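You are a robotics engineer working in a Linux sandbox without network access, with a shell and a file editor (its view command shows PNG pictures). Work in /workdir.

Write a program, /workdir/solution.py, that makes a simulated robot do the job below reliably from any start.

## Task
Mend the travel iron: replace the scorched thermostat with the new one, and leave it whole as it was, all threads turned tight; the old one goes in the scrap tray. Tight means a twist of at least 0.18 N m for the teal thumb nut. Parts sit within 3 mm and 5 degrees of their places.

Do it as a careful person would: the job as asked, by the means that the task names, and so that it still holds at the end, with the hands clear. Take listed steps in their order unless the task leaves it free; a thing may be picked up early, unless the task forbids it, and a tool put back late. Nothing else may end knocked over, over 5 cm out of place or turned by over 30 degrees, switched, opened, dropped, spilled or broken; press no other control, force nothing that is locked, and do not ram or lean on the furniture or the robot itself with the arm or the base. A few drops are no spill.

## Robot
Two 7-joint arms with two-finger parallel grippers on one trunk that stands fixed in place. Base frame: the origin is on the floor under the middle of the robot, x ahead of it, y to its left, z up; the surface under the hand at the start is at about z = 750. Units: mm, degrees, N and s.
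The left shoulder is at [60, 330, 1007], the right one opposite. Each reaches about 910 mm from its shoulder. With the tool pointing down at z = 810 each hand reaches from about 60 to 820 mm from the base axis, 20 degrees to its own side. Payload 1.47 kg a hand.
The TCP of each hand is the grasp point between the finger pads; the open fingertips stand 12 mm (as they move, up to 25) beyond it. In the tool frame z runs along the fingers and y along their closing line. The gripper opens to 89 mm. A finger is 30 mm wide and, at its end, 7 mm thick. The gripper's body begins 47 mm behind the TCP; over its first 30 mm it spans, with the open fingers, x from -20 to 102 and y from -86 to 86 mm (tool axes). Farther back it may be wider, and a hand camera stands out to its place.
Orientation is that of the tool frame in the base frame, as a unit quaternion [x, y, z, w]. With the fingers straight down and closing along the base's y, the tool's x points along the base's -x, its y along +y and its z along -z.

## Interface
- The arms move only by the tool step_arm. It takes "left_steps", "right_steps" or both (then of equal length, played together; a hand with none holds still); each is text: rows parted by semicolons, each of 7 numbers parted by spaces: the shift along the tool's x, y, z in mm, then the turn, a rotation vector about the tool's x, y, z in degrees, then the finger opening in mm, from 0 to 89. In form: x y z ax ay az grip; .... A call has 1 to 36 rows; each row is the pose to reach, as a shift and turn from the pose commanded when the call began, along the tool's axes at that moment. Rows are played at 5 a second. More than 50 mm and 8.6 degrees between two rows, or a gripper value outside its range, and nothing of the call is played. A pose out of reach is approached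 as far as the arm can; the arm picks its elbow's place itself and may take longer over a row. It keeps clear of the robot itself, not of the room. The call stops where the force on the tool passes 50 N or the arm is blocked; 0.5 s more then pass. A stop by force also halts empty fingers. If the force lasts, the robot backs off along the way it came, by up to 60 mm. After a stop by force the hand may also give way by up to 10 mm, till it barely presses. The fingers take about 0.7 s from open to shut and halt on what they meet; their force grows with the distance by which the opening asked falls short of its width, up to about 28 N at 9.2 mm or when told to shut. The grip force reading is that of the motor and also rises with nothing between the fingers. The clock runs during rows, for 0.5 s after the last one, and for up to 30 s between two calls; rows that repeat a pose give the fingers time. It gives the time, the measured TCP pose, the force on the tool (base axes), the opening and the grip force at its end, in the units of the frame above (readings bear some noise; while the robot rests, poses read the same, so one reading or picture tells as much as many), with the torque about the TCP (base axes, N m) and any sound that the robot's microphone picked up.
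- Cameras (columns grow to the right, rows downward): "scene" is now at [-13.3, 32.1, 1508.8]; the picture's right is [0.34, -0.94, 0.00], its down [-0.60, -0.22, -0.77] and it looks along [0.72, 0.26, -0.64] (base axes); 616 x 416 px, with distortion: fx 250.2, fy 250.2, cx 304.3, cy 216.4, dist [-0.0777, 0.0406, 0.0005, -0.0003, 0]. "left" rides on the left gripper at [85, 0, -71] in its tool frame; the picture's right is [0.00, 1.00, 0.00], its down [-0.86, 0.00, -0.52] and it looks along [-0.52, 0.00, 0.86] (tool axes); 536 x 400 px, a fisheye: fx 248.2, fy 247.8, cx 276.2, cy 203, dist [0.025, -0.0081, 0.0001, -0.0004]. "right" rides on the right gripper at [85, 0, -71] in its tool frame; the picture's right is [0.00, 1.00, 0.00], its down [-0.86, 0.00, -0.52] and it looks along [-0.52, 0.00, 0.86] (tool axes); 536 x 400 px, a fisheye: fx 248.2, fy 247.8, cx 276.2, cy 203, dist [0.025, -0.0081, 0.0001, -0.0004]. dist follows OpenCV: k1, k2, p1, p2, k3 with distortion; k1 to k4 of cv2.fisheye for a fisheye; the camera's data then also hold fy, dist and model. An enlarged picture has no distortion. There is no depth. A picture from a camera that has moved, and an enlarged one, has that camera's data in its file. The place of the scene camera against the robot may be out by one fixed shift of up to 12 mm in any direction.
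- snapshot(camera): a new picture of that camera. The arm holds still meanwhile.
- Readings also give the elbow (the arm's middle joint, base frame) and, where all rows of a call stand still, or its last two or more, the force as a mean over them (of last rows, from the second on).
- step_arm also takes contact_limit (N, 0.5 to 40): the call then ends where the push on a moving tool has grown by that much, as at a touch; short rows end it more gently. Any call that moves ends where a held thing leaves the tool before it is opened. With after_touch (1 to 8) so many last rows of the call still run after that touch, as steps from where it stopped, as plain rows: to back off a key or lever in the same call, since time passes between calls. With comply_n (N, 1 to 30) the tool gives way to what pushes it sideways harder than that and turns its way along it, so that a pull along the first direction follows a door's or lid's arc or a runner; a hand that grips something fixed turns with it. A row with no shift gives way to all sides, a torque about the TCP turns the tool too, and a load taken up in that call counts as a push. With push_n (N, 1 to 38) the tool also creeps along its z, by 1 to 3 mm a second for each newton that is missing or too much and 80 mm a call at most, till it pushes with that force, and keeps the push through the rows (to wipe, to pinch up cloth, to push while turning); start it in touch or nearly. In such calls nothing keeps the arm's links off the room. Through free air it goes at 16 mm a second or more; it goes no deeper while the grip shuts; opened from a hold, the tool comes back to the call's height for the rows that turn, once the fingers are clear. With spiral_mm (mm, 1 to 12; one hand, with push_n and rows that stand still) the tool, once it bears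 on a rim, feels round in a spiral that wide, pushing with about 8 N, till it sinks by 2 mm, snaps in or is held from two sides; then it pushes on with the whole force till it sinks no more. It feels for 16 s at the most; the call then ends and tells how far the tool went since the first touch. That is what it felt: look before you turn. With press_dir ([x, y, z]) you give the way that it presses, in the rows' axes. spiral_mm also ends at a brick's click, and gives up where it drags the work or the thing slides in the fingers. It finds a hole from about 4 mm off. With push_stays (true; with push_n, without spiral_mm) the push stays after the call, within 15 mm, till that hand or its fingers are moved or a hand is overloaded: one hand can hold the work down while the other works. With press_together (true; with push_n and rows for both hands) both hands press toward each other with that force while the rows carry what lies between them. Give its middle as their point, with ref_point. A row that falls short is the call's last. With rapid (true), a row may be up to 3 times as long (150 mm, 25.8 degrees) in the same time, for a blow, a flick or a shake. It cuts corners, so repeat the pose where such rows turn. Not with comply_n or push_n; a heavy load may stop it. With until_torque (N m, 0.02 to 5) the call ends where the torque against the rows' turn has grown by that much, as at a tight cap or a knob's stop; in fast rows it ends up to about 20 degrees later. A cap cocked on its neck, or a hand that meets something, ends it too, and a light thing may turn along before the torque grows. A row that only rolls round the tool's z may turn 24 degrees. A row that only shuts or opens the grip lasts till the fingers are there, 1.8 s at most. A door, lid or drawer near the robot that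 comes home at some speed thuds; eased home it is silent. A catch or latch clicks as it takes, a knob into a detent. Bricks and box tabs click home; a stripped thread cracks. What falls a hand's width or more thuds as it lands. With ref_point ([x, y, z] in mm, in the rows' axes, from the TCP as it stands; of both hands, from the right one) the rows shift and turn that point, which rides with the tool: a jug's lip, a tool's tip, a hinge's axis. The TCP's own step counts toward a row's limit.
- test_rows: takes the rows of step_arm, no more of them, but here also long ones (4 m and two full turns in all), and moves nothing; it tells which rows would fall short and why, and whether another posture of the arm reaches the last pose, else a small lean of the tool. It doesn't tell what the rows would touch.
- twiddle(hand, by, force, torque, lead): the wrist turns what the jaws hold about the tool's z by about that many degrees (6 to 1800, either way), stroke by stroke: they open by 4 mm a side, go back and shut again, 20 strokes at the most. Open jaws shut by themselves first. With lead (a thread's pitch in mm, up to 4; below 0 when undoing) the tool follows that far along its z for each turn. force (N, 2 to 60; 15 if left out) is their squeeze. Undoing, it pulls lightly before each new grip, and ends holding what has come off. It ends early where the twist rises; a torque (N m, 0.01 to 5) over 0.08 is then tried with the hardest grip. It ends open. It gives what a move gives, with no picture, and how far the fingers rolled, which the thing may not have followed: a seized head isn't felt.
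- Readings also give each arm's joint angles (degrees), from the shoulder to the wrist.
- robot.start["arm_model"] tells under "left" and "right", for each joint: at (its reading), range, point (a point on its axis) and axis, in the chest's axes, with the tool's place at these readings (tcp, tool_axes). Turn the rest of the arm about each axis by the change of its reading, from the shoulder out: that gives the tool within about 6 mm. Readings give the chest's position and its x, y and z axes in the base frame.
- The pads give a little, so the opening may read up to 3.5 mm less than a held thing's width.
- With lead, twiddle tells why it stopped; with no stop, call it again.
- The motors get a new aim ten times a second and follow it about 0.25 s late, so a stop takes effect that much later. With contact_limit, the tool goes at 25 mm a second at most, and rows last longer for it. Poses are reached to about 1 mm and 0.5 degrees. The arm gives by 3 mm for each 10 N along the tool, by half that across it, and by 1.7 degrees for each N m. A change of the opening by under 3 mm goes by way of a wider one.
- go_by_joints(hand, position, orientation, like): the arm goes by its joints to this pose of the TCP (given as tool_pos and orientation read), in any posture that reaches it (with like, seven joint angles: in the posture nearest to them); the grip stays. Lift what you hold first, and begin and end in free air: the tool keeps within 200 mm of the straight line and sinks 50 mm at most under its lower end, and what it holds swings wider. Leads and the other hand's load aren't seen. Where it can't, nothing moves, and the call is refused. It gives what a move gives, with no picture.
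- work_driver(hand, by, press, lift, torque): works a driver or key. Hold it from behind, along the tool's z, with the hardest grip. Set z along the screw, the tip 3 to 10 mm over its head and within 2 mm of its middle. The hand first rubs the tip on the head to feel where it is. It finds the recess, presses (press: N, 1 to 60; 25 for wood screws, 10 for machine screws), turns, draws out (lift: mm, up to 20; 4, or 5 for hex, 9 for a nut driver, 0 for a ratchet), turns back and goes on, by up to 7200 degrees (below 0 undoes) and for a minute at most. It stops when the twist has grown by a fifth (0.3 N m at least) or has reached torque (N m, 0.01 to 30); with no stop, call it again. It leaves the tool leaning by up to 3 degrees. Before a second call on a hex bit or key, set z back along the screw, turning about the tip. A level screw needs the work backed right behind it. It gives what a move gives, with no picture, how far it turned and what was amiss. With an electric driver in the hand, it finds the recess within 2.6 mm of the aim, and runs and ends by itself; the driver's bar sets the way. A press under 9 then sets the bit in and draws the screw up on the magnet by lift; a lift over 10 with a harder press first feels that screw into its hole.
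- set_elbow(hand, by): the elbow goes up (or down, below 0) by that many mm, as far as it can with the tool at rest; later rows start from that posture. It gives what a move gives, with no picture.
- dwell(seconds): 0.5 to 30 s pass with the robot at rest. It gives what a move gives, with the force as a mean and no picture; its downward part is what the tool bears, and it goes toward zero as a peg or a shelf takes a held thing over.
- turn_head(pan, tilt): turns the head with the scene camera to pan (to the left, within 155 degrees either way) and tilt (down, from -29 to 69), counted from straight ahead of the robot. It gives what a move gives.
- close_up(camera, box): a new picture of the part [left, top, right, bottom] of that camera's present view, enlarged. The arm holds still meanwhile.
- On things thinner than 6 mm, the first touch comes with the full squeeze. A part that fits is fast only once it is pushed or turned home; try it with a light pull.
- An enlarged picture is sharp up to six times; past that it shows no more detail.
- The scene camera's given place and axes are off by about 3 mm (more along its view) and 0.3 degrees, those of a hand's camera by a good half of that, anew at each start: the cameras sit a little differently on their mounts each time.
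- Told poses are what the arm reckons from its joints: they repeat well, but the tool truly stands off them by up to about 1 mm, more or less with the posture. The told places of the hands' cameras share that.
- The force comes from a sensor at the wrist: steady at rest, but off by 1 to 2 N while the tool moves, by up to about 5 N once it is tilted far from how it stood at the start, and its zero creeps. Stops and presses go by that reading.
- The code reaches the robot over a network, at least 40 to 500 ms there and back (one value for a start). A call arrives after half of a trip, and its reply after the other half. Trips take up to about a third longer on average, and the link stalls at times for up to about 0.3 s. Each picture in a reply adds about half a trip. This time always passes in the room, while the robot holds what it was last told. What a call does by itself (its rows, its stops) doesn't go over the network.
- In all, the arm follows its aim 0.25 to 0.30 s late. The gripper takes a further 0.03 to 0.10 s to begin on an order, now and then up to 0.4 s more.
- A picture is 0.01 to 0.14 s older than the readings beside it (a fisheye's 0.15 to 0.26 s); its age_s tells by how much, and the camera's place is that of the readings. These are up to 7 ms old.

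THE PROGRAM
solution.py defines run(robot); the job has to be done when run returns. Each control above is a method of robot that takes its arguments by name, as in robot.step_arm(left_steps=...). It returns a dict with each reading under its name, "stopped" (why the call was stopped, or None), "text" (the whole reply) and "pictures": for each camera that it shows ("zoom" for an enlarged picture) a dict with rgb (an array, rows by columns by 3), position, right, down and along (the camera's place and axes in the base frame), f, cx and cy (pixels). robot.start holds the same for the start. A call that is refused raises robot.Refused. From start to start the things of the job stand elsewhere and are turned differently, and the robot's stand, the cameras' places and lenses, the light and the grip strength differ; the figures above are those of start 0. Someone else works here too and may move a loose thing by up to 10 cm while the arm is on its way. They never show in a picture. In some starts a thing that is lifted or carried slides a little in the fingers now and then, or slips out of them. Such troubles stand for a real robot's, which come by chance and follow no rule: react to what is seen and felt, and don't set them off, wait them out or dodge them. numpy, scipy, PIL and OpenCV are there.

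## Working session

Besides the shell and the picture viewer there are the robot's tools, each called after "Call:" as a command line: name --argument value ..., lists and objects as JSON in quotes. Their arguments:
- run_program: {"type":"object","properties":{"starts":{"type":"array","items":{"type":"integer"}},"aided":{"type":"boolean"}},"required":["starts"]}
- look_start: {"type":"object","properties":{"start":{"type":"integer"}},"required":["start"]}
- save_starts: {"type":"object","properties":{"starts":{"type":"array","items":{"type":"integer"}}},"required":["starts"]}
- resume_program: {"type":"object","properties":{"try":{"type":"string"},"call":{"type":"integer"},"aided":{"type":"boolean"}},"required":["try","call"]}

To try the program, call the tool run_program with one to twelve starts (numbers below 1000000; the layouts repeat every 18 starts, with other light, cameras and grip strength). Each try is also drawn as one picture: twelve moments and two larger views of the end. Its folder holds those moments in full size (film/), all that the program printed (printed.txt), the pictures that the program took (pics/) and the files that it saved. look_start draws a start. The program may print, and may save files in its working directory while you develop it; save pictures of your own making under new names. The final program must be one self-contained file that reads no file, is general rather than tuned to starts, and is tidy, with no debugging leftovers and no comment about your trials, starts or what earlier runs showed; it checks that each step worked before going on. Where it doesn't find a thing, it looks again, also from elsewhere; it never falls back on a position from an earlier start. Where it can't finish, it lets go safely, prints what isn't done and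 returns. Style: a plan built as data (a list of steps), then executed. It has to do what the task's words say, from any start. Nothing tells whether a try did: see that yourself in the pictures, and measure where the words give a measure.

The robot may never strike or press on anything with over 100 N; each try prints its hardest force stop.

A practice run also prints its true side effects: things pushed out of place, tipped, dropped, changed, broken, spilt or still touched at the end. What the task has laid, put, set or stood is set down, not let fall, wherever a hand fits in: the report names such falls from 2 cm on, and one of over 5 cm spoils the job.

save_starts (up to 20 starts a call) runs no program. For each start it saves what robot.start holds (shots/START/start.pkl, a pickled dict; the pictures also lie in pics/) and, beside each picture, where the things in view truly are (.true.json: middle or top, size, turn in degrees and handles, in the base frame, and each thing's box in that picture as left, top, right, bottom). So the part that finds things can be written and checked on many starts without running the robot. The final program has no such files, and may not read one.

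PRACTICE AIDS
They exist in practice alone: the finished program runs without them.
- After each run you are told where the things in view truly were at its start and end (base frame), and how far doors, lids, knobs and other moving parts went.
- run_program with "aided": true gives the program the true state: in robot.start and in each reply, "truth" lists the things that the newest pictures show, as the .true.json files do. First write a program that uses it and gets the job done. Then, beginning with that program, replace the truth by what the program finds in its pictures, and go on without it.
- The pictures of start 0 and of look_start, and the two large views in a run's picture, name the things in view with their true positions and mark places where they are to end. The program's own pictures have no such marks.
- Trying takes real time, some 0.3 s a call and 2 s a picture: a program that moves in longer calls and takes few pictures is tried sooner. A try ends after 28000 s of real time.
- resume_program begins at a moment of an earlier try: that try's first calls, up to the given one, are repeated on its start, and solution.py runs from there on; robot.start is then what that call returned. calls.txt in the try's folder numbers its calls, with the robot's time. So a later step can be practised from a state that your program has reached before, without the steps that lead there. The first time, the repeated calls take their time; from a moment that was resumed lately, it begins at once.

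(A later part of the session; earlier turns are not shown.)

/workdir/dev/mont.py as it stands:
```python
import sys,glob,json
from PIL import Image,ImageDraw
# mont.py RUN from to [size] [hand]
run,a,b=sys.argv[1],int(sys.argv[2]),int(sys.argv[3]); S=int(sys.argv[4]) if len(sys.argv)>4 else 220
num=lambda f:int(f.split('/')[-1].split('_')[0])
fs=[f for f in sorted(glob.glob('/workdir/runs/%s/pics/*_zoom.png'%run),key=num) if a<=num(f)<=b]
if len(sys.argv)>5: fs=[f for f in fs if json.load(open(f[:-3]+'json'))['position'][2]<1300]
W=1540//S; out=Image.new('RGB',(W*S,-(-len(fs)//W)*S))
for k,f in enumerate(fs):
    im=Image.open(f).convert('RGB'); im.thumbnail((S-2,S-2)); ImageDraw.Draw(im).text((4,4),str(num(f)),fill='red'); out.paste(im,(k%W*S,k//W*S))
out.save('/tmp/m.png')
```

View /tmp/ma.png

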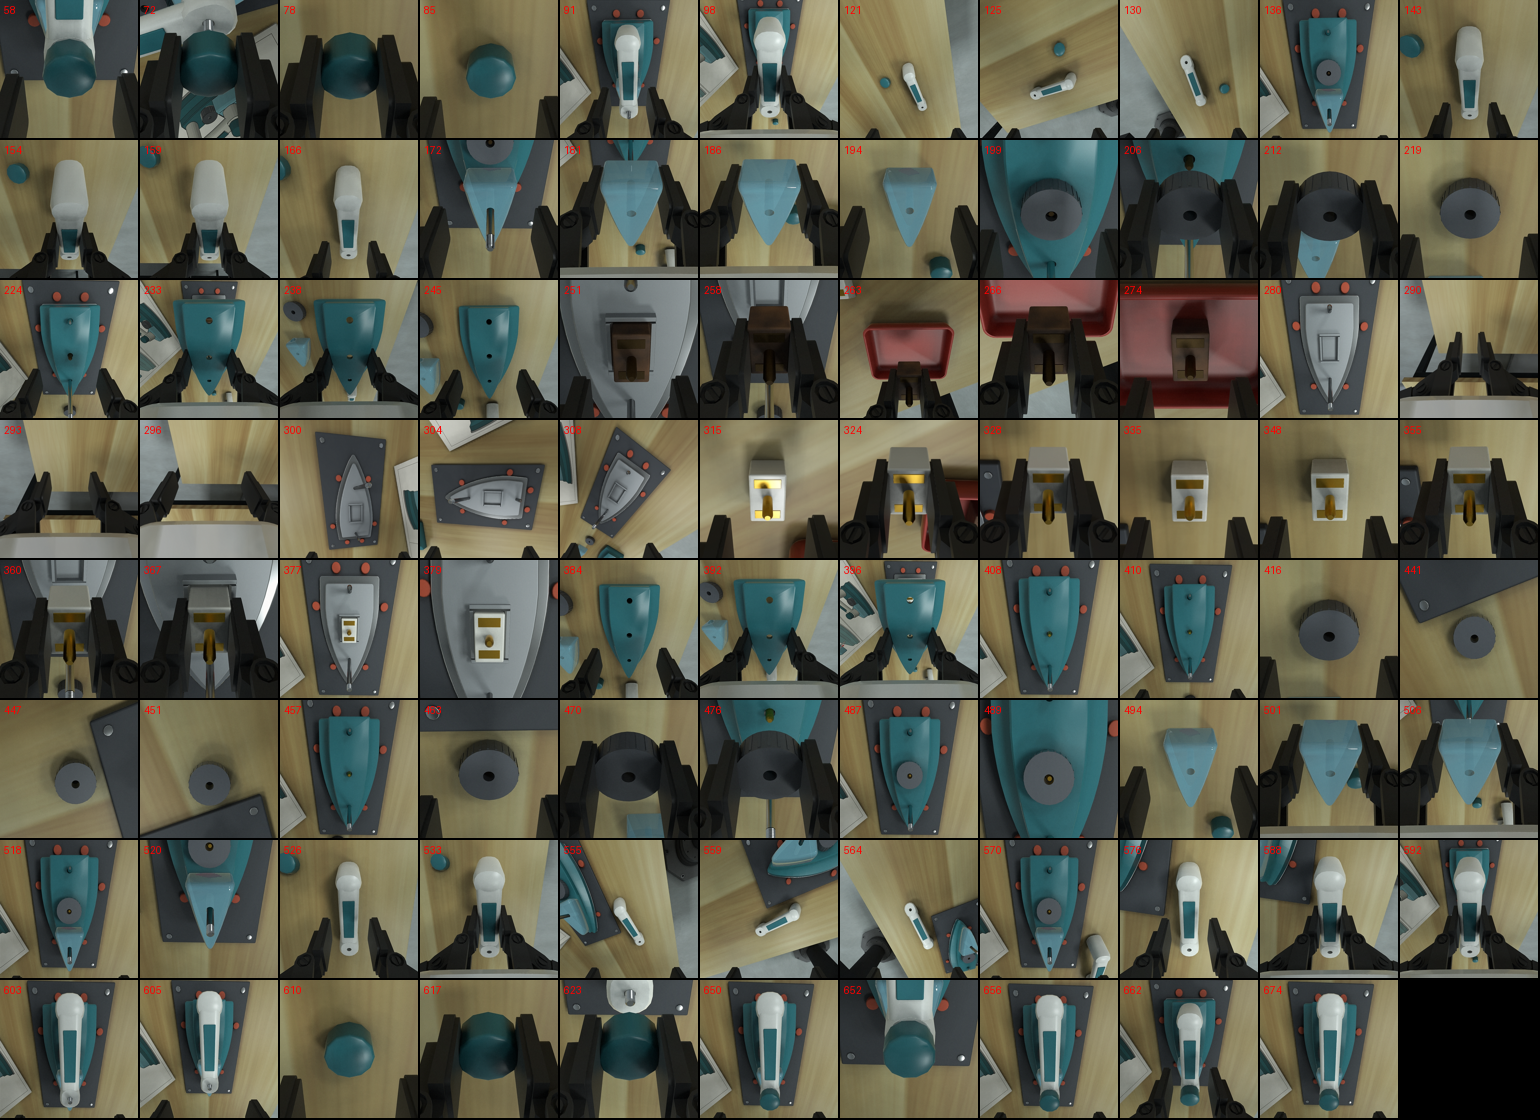

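View /tmp/mb.png

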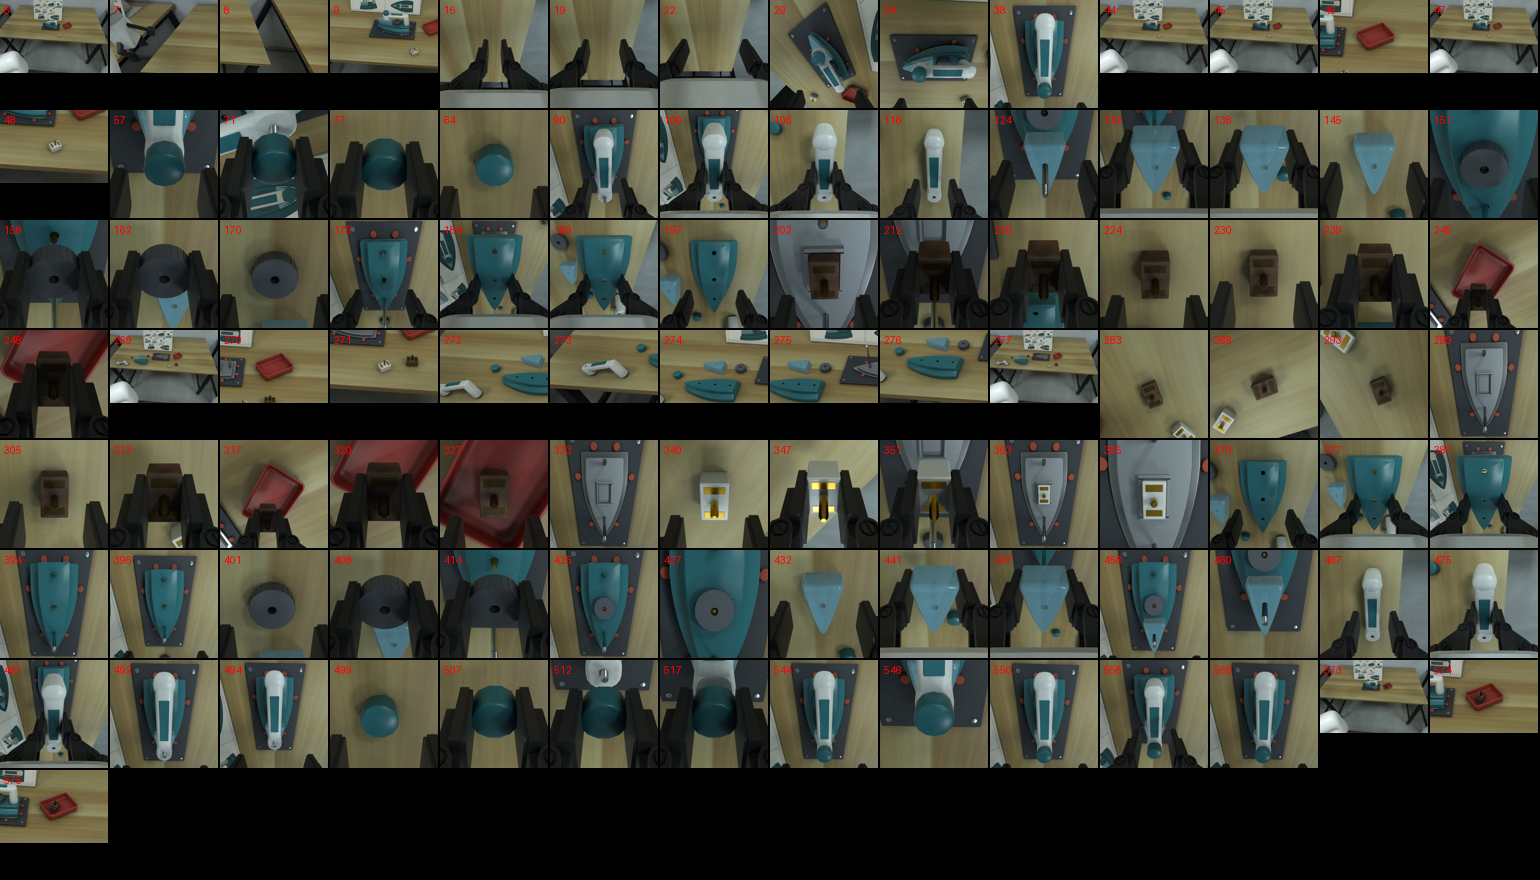

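Call:
run_program --starts '[71230,88417,240561,315902,402339,477018,523655,689044,731187,805526,866913,942770]'

```text
start 71230: the program ran to its end; ended at 1045 s after 502 calls; force stops 0; side effects: none; picture: runs/033_start71230/film.png
truly, at the start (base frame, mm): new thermostat middle [698.0, -103.0, 770.0], turned -28.0 degrees; teal iron skirt middle [693.0, 152.0, 780.0], turned -90.0 degrees; grey heat wheel middle [693.0, 130.0, 805.0], turned -90.0 degrees; white iron handle middle [693.0, 133.0, 828.0], turned -90.0 degrees; teal thumb nut middle [693.0, 182.0, 867.0], turned -90.0 degrees; scrap tray top [586.0, -123.0, 754.0], turned -120.0 degrees; scrap tray middle [586.0, -123.0, 762.0], turned -120.0 degrees
truly, at the end (base frame, mm): teal iron skirt middle [693.0, 152.0, 780.0], turned -91.0 degrees; grey heat wheel middle [694.0, 129.0, 805.0], turned -89.0 degrees; white iron handle middle [693.0, 132.0, 828.0], turned -90.0 degrees; teal thumb nut middle [693.0, 182.0, 867.0], turned 45.0 degrees; scorched thermostat middle [586.0, -123.0, 774.0], turned -30.0 degrees; scrap tray top [586.0, -123.0, 754.0], turned -120.0 degrees
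The iron is mended.

start 88417: the program ran to its end; ended at 1203 s after 550 calls; force stops 0; side effects: none; picture: runs/033_start88417/film.png
truly, at the start (base frame, mm): new thermostat middle [583.0, 71.0, 770.0], turned 122.0 degrees; teal iron skirt middle [743.0, 202.0, 780.0], turned -90.0 degrees; grey heat wheel middle [743.0, 180.0, 805.0], turned -90.0 degrees; blue water tank middle [743.0, 243.0, 814.0], turned -90.0 degrees; white iron handle middle [743.0, 183.0, 828.0], turned -90.0 degrees; teal thumb nut middle [743.0, 232.0, 867.0], turned -90.0 degrees; scrap tray top [768.0, -19.0, 754.0], turned 123.0 degrees
truly, at the end (base frame, mm): new thermostat middle [744.0, 179.0, 790.0], turned 90.0 degrees; teal iron skirt middle [743.0, 202.0, 780.0], turned -90.0 degrees; grey heat wheel middle [744.0, 179.0, 805.0], turned -90.0 degrees; blue water tank middle [744.0, 243.0, 814.0], turned -90.0 degrees; white iron handle middle [743.0, 183.0, 828.0], turned -90.0 degrees; teal thumb nut middle [743.0, 232.0, 867.0], turned 36.0 degrees; scorched thermostat middle [761.0, -7.0, 774.0], turned -27.0 degrees; scrap tray top [768.0, -19.0, 754.0], turned 123.0 degrees
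Trying again: the left arm stopped on its way: stopped in row 14 (left hand): the held thing left the tool; the commanded pose is now the measured one.
Trying again: the left arm stopped on its way: stopped in row 19 (left hand): the held thing left the tool; the commanded pose is now the measured one.
The iron is mended.

start 240561: the program ran to its end; ended at 1100 s after 552 calls; force stops 0; side effects: none; picture: runs/033_start240561/film.png
truly, at the start (base frame, mm): new thermostat middle [552.0, -85.0, 770.0], turned 171.0 degrees; teal iron skirt middle [693.0, 102.0, 780.0], turned -90.0 degrees; grey heat wheel middle [693.0, 80.0, 805.0], turned -90.0 degrees; blue water tank middle [693.0, 143.0, 814.0], turned -90.0 degrees; white iron handle middle [693.0, 83.0, 828.0], turned -90.0 degrees; teal thumb nut middle [693.0, 132.0, 867.0], turned -90.0 degrees; scrap tray top [813.0, -150.0, 754.0], turned -90.0 degrees
truly, at the end (base frame, mm): new thermostat middle [693.0, 79.0, 790.0], turned 90.0 degrees; teal iron skirt middle [693.0, 101.0, 780.0], turned -90.0 degrees; grey heat wheel middle [694.0, 79.0, 805.0], turned -90.0 degrees; blue water tank middle [693.0, 142.0, 814.0], turned -89.0 degrees; white iron handle middle [693.0, 82.0, 828.0], turned -90.0 degrees; teal thumb nut middle [693.0, 131.0, 867.0], turned 48.0 degrees; scorched thermostat middle [813.0, -151.0, 774.0], turned -1.0 degrees; scrap tray top [813.0, -150.0, 754.0], turned -90.0 degrees
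Trying again: the skirt slipped out of the fingers.
The iron is mended.

start 315902: the program ran to its end; ended at 968 s after 444 calls; force stops 0; side effects: none; picture: runs/033_start315902/film.png
truly, at the start (base frame, mm): new thermostat middle [591.0, -13.0, 770.0], turned 118.0 degrees; teal iron skirt middle [693.0, 202.0, 780.0], turned -90.0 degrees; grey heat wheel middle [693.0, 180.0, 805.0], turned -90.0 degrees; blue water tank middle [693.0, 243.0, 814.0], turned -90.0 degrees; white iron handle middle [693.0, 183.0, 828.0], turned -90.0 degrees; teal thumb nut middle [693.0, 232.0, 867.0], turned -90.0 degrees; scrap tray top [714.0, 13.0, 754.0], turned -158.0 degrees; iron soleplate middle [693.0, 202.0, 813.0], turned -90.0 degrees
truly, at the end (base frame, mm): new thermostat middle [694.0, 180.0, 790.0], turned 90.0 degrees; teal iron skirt middle [693.0, 202.0, 780.0], turned -90.0 degrees; grey heat wheel middle [694.0, 180.0, 805.0], turned -89.0 degrees; blue water tank middle [693.0, 243.0, 814.0], turned -90.0 degrees; white iron handle middle [693.0, 183.0, 828.0], turned -90.0 degrees; teal thumb nut middle [693.0, 232.0, 867.0], turned 37.0 degrees; scorched thermostat middle [702.0, 7.0, 774.0], turned -68.0 degrees; scrap tray top [714.0, 13.0, 754.0], turned -158.0 degrees
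The iron is mended.

start 402339: the program ran to its end; ended at 1135 s after 516 calls; force stops 0; side effects: none; picture: runs/033_start402339/film.png
truly, at the start (base frame, mm): new thermostat middle [657.0, -37.0, 770.0], turned 79.0 degrees; teal iron skirt middle [643.0, 152.0, 780.0], turned -90.0 degrees; grey heat wheel middle [643.0, 130.0, 805.0], turned -90.0 degrees; blue water tank middle [643.0, 193.0, 814.0], turned -90.0 degrees; white iron handle middle [643.0, 133.0, 828.0], turned -90.0 degrees; teal thumb nut middle [643.0, 182.0, 867.0], turned -90.0 degrees; scrap tray top [763.0, -100.0, 754.0], turned -90.0 degrees; iron soleplate middle [643.0, 152.0, 813.0], turned -90.0 degrees; scrap tray middle [763.0, -100.0, 762.0], turned -90.0 degrees
truly, at the end (base frame, mm): new thermostat middle [644.0, 129.0, 790.0], turned 90.0 degrees; teal iron skirt middle [644.0, 152.0, 780.0], turned -90.0 degrees; grey heat wheel middle [645.0, 129.0, 805.0], turned -89.0 degrees; blue water tank middle [644.0, 192.0, 814.0], turned -89.0 degrees; white iron handle middle [644.0, 133.0, 828.0], turned -90.0 degrees; teal thumb nut middle [644.0, 182.0, 867.0], turned 35.0 degrees; scorched thermostat middle [763.0, -99.0, 774.0], turned 0.0 degrees; scrap tray top [763.0, -100.0, 754.0], turned -90.0 degrees
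The iron is mended.

start 477018: the program ran to its end; ended at 1021 s after 440 calls; force stops 0; side effects: none; picture: runs/033_start477018/film.png
truly, at the start (base frame, mm): new thermostat middle [461.0, -129.0, 770.0], turned 174.0 degrees; teal iron skirt middle [643.0, 152.0, 780.0], turned -90.0 degrees; grey heat wheel middle [643.0, 130.0, 805.0], turned -90.0 degrees; blue water tank middle [643.0, 193.0, 814.0], turned -90.0 degrees; white iron handle middle [643.0, 133.0, 828.0], turned -90.0 degrees; teal thumb nut middle [643.0, 182.0, 867.0], turned -90.0 degrees; scrap tray top [562.0, -122.0, 754.0], turned -2.0 degrees; scrap tray middle [562.0, -122.0, 762.0], turned -2.0 degrees; iron soleplate middle [643.0, 152.0, 813.0], turned -90.0 degrees
truly, at the end (base frame, mm): new thermostat middle [643.0, 130.0, 790.0], turned 90.0 degrees; teal iron skirt middle [644.0, 152.0, 780.0], turned -90.0 degrees; grey heat wheel middle [644.0, 130.0, 805.0], turned -90.0 degrees; blue water tank middle [643.0, 192.0, 814.0], turned -90.0 degrees; white iron handle middle [643.0, 133.0, 828.0], turned -90.0 degrees; teal thumb nut middle [643.0, 182.0, 867.0], turned 44.0 degrees; scorched thermostat middle [563.0, -122.0, 774.0], turned -92.0 degrees; scrap tray top [562.0, -122.0, 754.0], turned -2.0 degrees
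The iron is mended.

start 523655: the program ran to its end; ended at 1027 s after 492 calls; force stops 0; side effects: none; picture: runs/033_start523655/film.png
truly, at the start (base frame, mm): new thermostat middle [655.0, 124.0, 770.0], turned 55.0 degrees; teal iron skirt middle [543.0, 102.0, 780.0], turned -90.0 degrees; grey heat wheel middle [543.0, 80.0, 805.0], turned -90.0 degrees; blue water tank middle [543.0, 143.0, 814.0], turned -90.0 degrees; white iron handle middle [543.0, 83.0, 828.0], turned -90.0 degrees; teal thumb nut middle [543.0, 132.0, 867.0], turned -90.0 degrees; scrap tray top [430.0, -183.0, 754.0], turned 139.0 degrees; scrap tray middle [430.0, -183.0, 762.0], turned 139.0 degrees; iron soleplate middle [543.0, 102.0, 813.0], turned -90.0 degrees; leaflet middle [793.0, -30.0, 883.0], turned -88.0 degrees
truly, at the end (base frame, mm): new thermostat middle [543.0, 80.0, 790.0], turned 89.0 degrees; teal iron skirt middle [544.0, 103.0, 780.0], turned -91.0 degrees; grey heat wheel middle [544.0, 80.0, 805.0], turned -89.0 degrees; blue water tank middle [544.0, 144.0, 814.0], turned -90.0 degrees; white iron handle middle [543.0, 83.0, 828.0], turned -90.0 degrees; teal thumb nut middle [544.0, 132.0, 867.0], turned 46.0 degrees; scorched thermostat middle [431.0, -184.0, 774.0], turned -131.0 degrees; scrap tray top [430.0, -183.0, 754.0], turned 139.0 degrees
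Trying again: the fingers did not shut on the water tank.
The iron is mended.

start 689044: the program ran to its end; ended at 1176 s after 576 calls; force stops 0; side effects: none; picture: runs/033_start689044/film.png
truly, at the start (base frame, mm): new thermostat middle [698.0, -103.0, 770.0], turned -28.0 degrees; teal iron skirt middle [693.0, 152.0, 780.0], turned -90.0 degrees; grey heat wheel middle [693.0, 130.0, 805.0], turned -90.0 degrees; blue water tank middle [693.0, 193.0, 814.0], turned -90.0 degrees; white iron handle middle [693.0, 133.0, 828.0], turned -90.0 degrees; teal thumb nut middle [693.0, 182.0, 867.0], turned -90.0 degrees; scrap tray top [586.0, -123.0, 754.0], turned -120.0 degrees; iron soleplate middle [693.0, 152.0, 813.0], turned -90.0 degrees; scrap tray middle [586.0, -123.0, 762.0], turned -120.0 degrees
truly, at the end (base frame, mm): new thermostat middle [694.0, 129.0, 790.0], turned -90.0 degrees; teal iron skirt middle [694.0, 152.0, 780.0], turned -90.0 degrees; grey heat wheel middle [694.0, 129.0, 805.0], turned -90.0 degrees; blue water tank middle [694.0, 192.0, 814.0], turned -90.0 degrees; white iron handle middle [693.0, 133.0, 828.0], turned -90.0 degrees; teal thumb nut middle [694.0, 182.0, 867.0], turned 46.0 degrees; scorched thermostat middle [586.0, -124.0, 774.0], turned -30.0 degrees; scrap tray top [586.0, -123.0, 754.0], turned -120.0 degrees
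Trying again: the skirt slipped out of the fingers.
The iron is mended.

start 731187: the program ran to its end; ended at 1206 s after 526 calls; force stops 0; side effects: none; picture: runs/033_start731187/film.png
truly, at the start (base frame, mm): new thermostat middle [552.0, -85.0, 770.0], turned 171.0 degrees; teal iron skirt middle [693.0, 102.0, 780.0], turned -90.0 degrees; grey heat wheel middle [693.0, 80.0, 805.0], turned -90.0 degrees; blue water tank middle [693.0, 143.0, 814.0], turned -90.0 degrees; white iron handle middle [693.0, 83.0, 828.0], turned -90.0 degrees; teal thumb nut middle [693.0, 132.0, 867.0], turned -90.0 degrees; scrap tray top [813.0, -150.0, 754.0], turned -90.0 degrees
truly, at the end (base frame, mm): new thermostat middle [694.0, 80.0, 790.0], turned 90.0 degrees; teal iron skirt middle [694.0, 103.0, 780.0], turned -90.0 degrees; grey heat wheel middle [694.0, 80.0, 805.0], turned -89.0 degrees; blue water tank middle [694.0, 143.0, 814.0], turned -90.0 degrees; white iron handle middle [694.0, 83.0, 828.0], turned -90.0 degrees; teal thumb nut middle [694.0, 133.0, 867.0], turned 47.0 degrees; scorched thermostat middle [813.0, -150.0, 774.0], turned 0.0 degrees; scrap tray top [813.0, -150.0, 754.0], turned -90.0 degrees
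The iron is mended.

start 805526: the program ran to its end; ended at 1084 s after 499 calls; force stops 0; side effects: none; picture: runs/033_start805526/film.png
truly, at the start (base frame, mm): new thermostat middle [665.0, -35.0, 770.0], turned 41.0 degrees; teal iron skirt middle [693.0, 152.0, 780.0], turned -90.0 degrees; grey heat wheel middle [693.0, 130.0, 805.0], turned -90.0 degrees; blue water tank middle [693.0, 193.0, 814.0], turned -90.0 degrees; white iron handle middle [693.0, 133.0, 828.0], turned -90.0 degrees; teal thumb nut middle [693.0, 182.0, 867.0], turned -90.0 degrees; scrap tray top [813.0, -100.0, 754.0], turned -90.0 degrees
truly, at the end (base frame, mm): new thermostat middle [693.0, 129.0, 790.0], turned 90.0 degrees; teal iron skirt middle [693.0, 152.0, 780.0], turned -90.0 degrees; grey heat wheel middle [694.0, 129.0, 805.0], turned -90.0 degrees; blue water tank middle [693.0, 193.0, 814.0], turned -89.0 degrees; white iron handle middle [693.0, 133.0, 828.0], turned -90.0 degrees; teal thumb nut middle [693.0, 181.0, 867.0], turned 34.0 degrees; scorched thermostat middle [814.0, -114.0, 774.0], turned 0.0 degrees; scrap tray top [813.0, -100.0, 754.0], turned -90.0 degrees
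The iron is mended.

start 866913: the program ran to its end; ended at 1022 s after 474 calls; force stops 0; side effects: none; picture: runs/033_start866913/film.png
truly, at the start (base frame, mm): new thermostat middle [543.0, -115.0, 770.0], turned -48.0 degrees; teal iron skirt middle [543.0, 52.0, 780.0], turned -90.0 degrees; grey heat wheel middle [543.0, 30.0, 805.0], turned -90.0 degrees; blue water tank middle [543.0, 93.0, 814.0], turned -90.0 degrees; white iron handle middle [543.0, 33.0, 828.0], turned -90.0 degrees; teal thumb nut middle [543.0, 82.0, 867.0], turned -90.0 degrees; scrap tray top [663.0, -200.0, 754.0], turned -90.0 degrees; iron soleplate middle [543.0, 52.0, 813.0], turned -90.0 degrees; scrap tray middle [663.0, -200.0, 762.0], turned -90.0 degrees
truly, at the end (base frame, mm): new thermostat middle [543.0, 29.0, 790.0], turned -90.0 degrees; teal iron skirt middle [542.0, 51.0, 780.0], turned -90.0 degrees; grey heat wheel middle [544.0, 28.0, 805.0], turned -89.0 degrees; blue water tank middle [542.0, 92.0, 814.0], turned -89.0 degrees; white iron handle middle [543.0, 32.0, 828.0], turned -89.0 degrees; teal thumb nut middle [543.0, 81.0, 867.0], turned 33.0 degrees; scorched thermostat middle [664.0, -201.0, 774.0], turned -90.0 degrees; scrap tray top [663.0, -200.0, 754.0], turned -90.0 degrees
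The iron is mended.

start 942770: the program ran to its end; ended at 1066 s after 484 calls; force stops 0; side effects: none; picture: runs/033_start942770/film.png
truly, at the start (base frame, mm): new thermostat middle [591.0, -13.0, 770.0], turned 118.0 degrees; teal iron skirt middle [693.0, 202.0, 780.0], turned -90.0 degrees; grey heat wheel middle [693.0, 180.0, 805.0], turned -90.0 degrees; blue water tank middle [693.0, 243.0, 814.0], turned -90.0 degrees; white iron handle middle [693.0, 183.0, 828.0], turned -90.0 degrees; teal thumb nut middle [693.0, 232.0, 867.0], turned -90.0 degrees; scrap tray top [714.0, 13.0, 754.0], turned -158.0 degrees; scrap tray middle [714.0, 13.0, 762.0], turned -158.0 degrees
truly, at the end (base frame, mm): new thermostat middle [694.0, 180.0, 790.0], turned 91.0 degrees; teal iron skirt middle [694.0, 202.0, 780.0], turned -90.0 degrees; grey heat wheel middle [695.0, 180.0, 805.0], turned -89.0 degrees; blue water tank middle [693.0, 243.0, 814.0], turned -90.0 degrees; white iron handle middle [693.0, 183.0, 828.0], turned -89.0 degrees; teal thumb nut middle [693.0, 232.0, 867.0], turned 33.0 degrees; scorched thermostat middle [701.0, 7.0, 774.0], turned -68.0 degrees; scrap tray top [714.0, 13.0, 754.0], turned -158.0 degrees
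Trying again: the left arm stopped on its way: stopped in row 7 (left hand): the held thing left the tool; the commanded pose is now the measured one.
The iron is mended.
```

```bash
cd /workdir; for d in runs/033_*; do echo -n "$(basename $d):$(grep -c twiddle $d/calls.txt)/$(awk '/twiddle/{n=0;next}{n++}END{print n}' $d/calls.txt) "; done; echo; python dev/mont.py 033_start71230 300 700 150 hand; tail -12 runs/031_start304/calls.txt
cat > solution.py <<'E'
def run(robot):
    def truth():
        t = robot.snapshot(camera="scene")["truth"]
        t = t["things"] if isinstance(t, dict) else t
        return {x["name"][:12]: x["yaw"] for x in t if "nut" in x["name"] or "handle" in x["name"]}
    z = robot.start["left_tool_pos"][2]
    print(robot.start["left_tool_pos"], truth())
    d = z - 885.5
    robot.step_arm(left_steps=f"0 0 {d/2} 0 0 0 42; 0 0 {d} 0 0 0 42; 0 0 {d} 0 0 0 42")
    robot.step_arm(left_steps="0 0 0 0 0 0 0")
    for k in range(12):
        r = robot.step_arm(left_steps="0 0 0 0 0 0.5 0; 0 0 0 0 0 1 0")
        print(k + 1, r["left_moment"], truth())
E
```

```text
033_start240561:11/39 033_start315902:11/37 033_start402339:11/37 033_start477018:11/41 033_start523655:11/37 033_start689044:11/37 033_start71230:11/37 033_start731187:11/37 033_start805526:11/41 033_start866913:11/19 033_start88417:11/37 033_start942770:11/19 
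569 1119.6 s step_arm
570 1120.4 s step_arm
571 1121.7 s step_arm
572 1122.5 s step_arm
573 1122.6 s close_up
574 1128.1 s step_arm
575 1129.7 s step_arm
576 1131.0 s step_arm
577 1132.5 s go_by_joints
578 1132.6 s close_up
579 1133.0 s close_up
580 1133.2 s close_up
```

View /tmp/m.png

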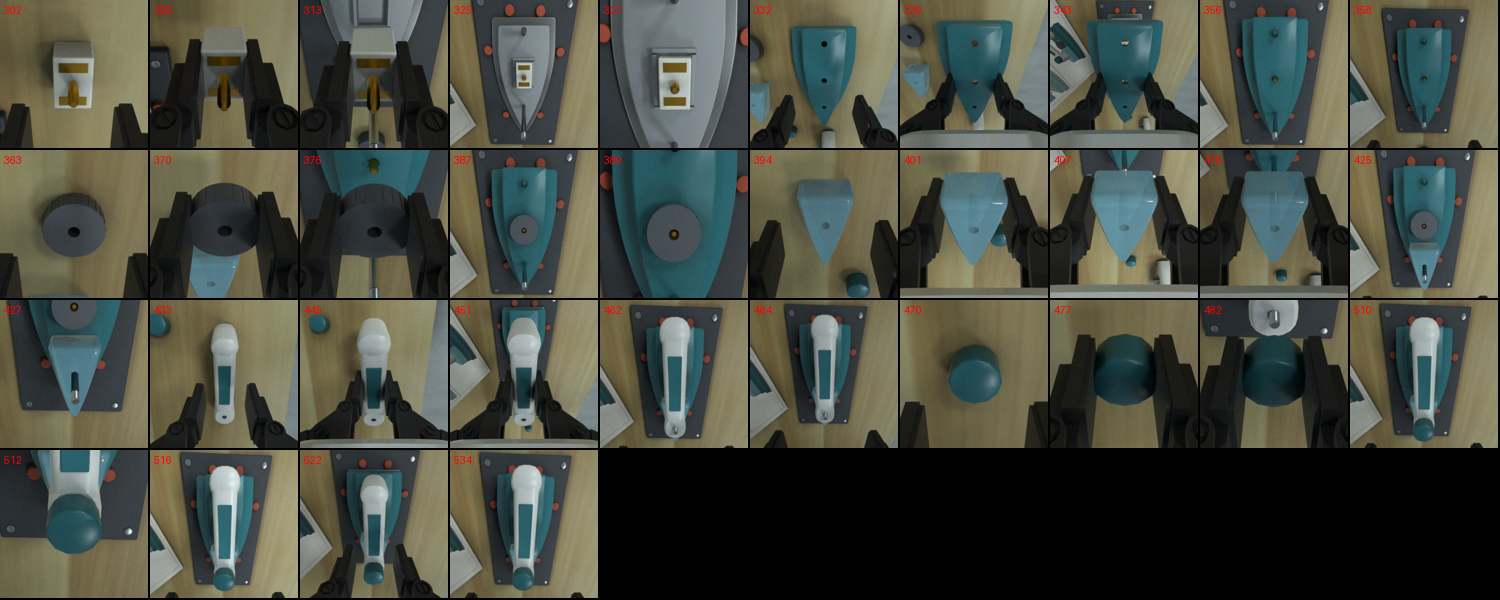

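Call:
resume_program --try "031_start304" --call 572 --aided true

```text
start 304: the program ran to its end; ended at 1139 s after 27 calls; force stops 0; side effects: travel iron nut is still touched; picture: runs/034_start304/film.png
truly, at the start (base frame, mm): new thermostat middle [667.0, -65.0, 770.0], turned 113.0 degrees; teal iron skirt middle [693.0, 102.0, 780.0], turned -90.0 degrees; grey heat wheel middle [693.0, 80.0, 805.0], turned -90.0 degrees; blue water tank middle [693.0, 143.0, 814.0], turned -90.0 degrees; white iron handle middle [693.0, 83.0, 828.0], turned -90.0 degrees; teal thumb nut middle [693.0, 132.0, 867.0], turned -90.0 degrees; scrap tray top [536.0, -33.0, 754.0], turned -16.0 degrees; scrap tray middle [536.0, -33.0, 762.0], turned -16.0 degrees; iron soleplate middle [693.0, 102.0, 813.0], turned -90.0 degrees
truly, at the end (base frame, mm): new thermostat middle [693.0, 81.0, 790.0], turned 89.0 degrees; teal iron skirt middle [693.0, 103.0, 780.0], turned -91.0 degrees; grey heat wheel middle [693.0, 82.0, 805.0], turned -90.0 degrees; blue water tank middle [694.0, 144.0, 814.0], turned -91.0 degrees; white iron handle middle [692.0, 84.0, 828.0], turned -91.0 degrees; teal thumb nut middle [693.0, 133.0, 867.0], turned 50.0 degrees; scorched thermostat middle [537.0, -33.0, 774.0], turned -106.0 degrees; scrap tray top [536.0, -33.0, 754.0], turned -16.0 degrees; iron soleplate middle [693.0, 104.0, 813.0], turned -91.0 degrees; scrap tray middle [536.0, -33.0, 762.0], turned -16.0 degrees; leaflet middle [993.0, 125.0, 883.0], turned -103.0 degrees
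[693.2, 134.5, 919.8] {'white iron h': -89.0, 'teal thumb n': 61.0}
1 [0.06, 0.04, 0.01] {'white iron h': -90.0, 'teal thumb n': 60.0}
2 [0.06, 0.02, 0.3] {'white iron h': -91.0, 'teal thumb n': 60.0}
3 [0.07, -0.02, 0.31] {'white iron h': -91.0, 'teal thumb n': 59.0}
4 [0.04, 0.03, 0.39] {'white iron h': -91.0, 'teal thumb n': 58.0}
5 [0.06, 0.07, 0.38] {'white iron h': -91.0, 'teal thumb n': 57.0}
6 [0.05, 0.01, 0.42] {'white iron h': -91.0, 'teal thumb n': 56.0}
7 [0.09, -0.01, 0.42] {'white iron h': -91.0, 'teal thumb n': 55.0}
8 [0.06, 0.05, 0.41] {'white iron h': -91.0, 'teal thumb n': 54.0}
9 [0.03, -0.07, 0.42] {'white iron h': -91.0, 'teal thumb n': 53.0}
10 [0.09, 0.0, 0.36] {'white iron h': -91.0, 'teal thumb n': 52.0}
11 [0.01, -0.06, 0.4] {'white iron h': -91.0, 'teal thumb n': 51.0}
12 [0.02, -0.07, 0.44] {'white iron h': -91.0, 'teal thumb n': 50.0}
```

```bash
cd /workdir && cp /tmp/final_v4.py solution.py && md5sum solution.py runs/031_start296/solution.py runs/032_start308/solution.py runs/033_start942770/solution.py && python dev/lint.py && grep -nE "open\(|truth|pickle|imwrite|sleep|print\(" solution.py; cat runs/03[123]_*/printed.txt | sed 's/row [0-9]*/row N/' | sort | uniq -c; grep -lE "slipped|left the tool" runs/03[123]_*/printed.txt | wc -l
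```

```text
40aa0c46dff84d563fe47e5306633e35  solution.py
40aa0c46dff84d563fe47e5306633e35  runs/031_start296/solution.py
40aa0c46dff84d563fe47e5306633e35  runs/032_start308/solution.py
40aa0c46dff84d563fe47e5306633e35  runs/033_start942770/solution.py
unused globals ['run']
unused attrs []
unknown attrs set()
long []
1634:                print(f"Trying again: {mishap}.")
1712:            print(f"Stopped: {trouble}. Not done: {'; '.join(text for text, *_ in PLAN[done:])}.")
1714:    print("The iron is mended.")
     36 The iron is mended.
      1 Trying again: the fingers did not shut on the heat wheel.
      1 Trying again: the fingers did not shut on the water tank.
      1 Trying again: the handle slipped out of the fingers.
      1 Trying again: the left arm stopped on its way: out of reach.
      5 Trying again: the left arm stopped on its way: stopped in row N (left hand): the held thing left the tool; the commanded pose is now the measured one.
      1 Trying again: the skirt is not where it should be.
      2 Trying again: the skirt slipped out of the fingers.
6
```

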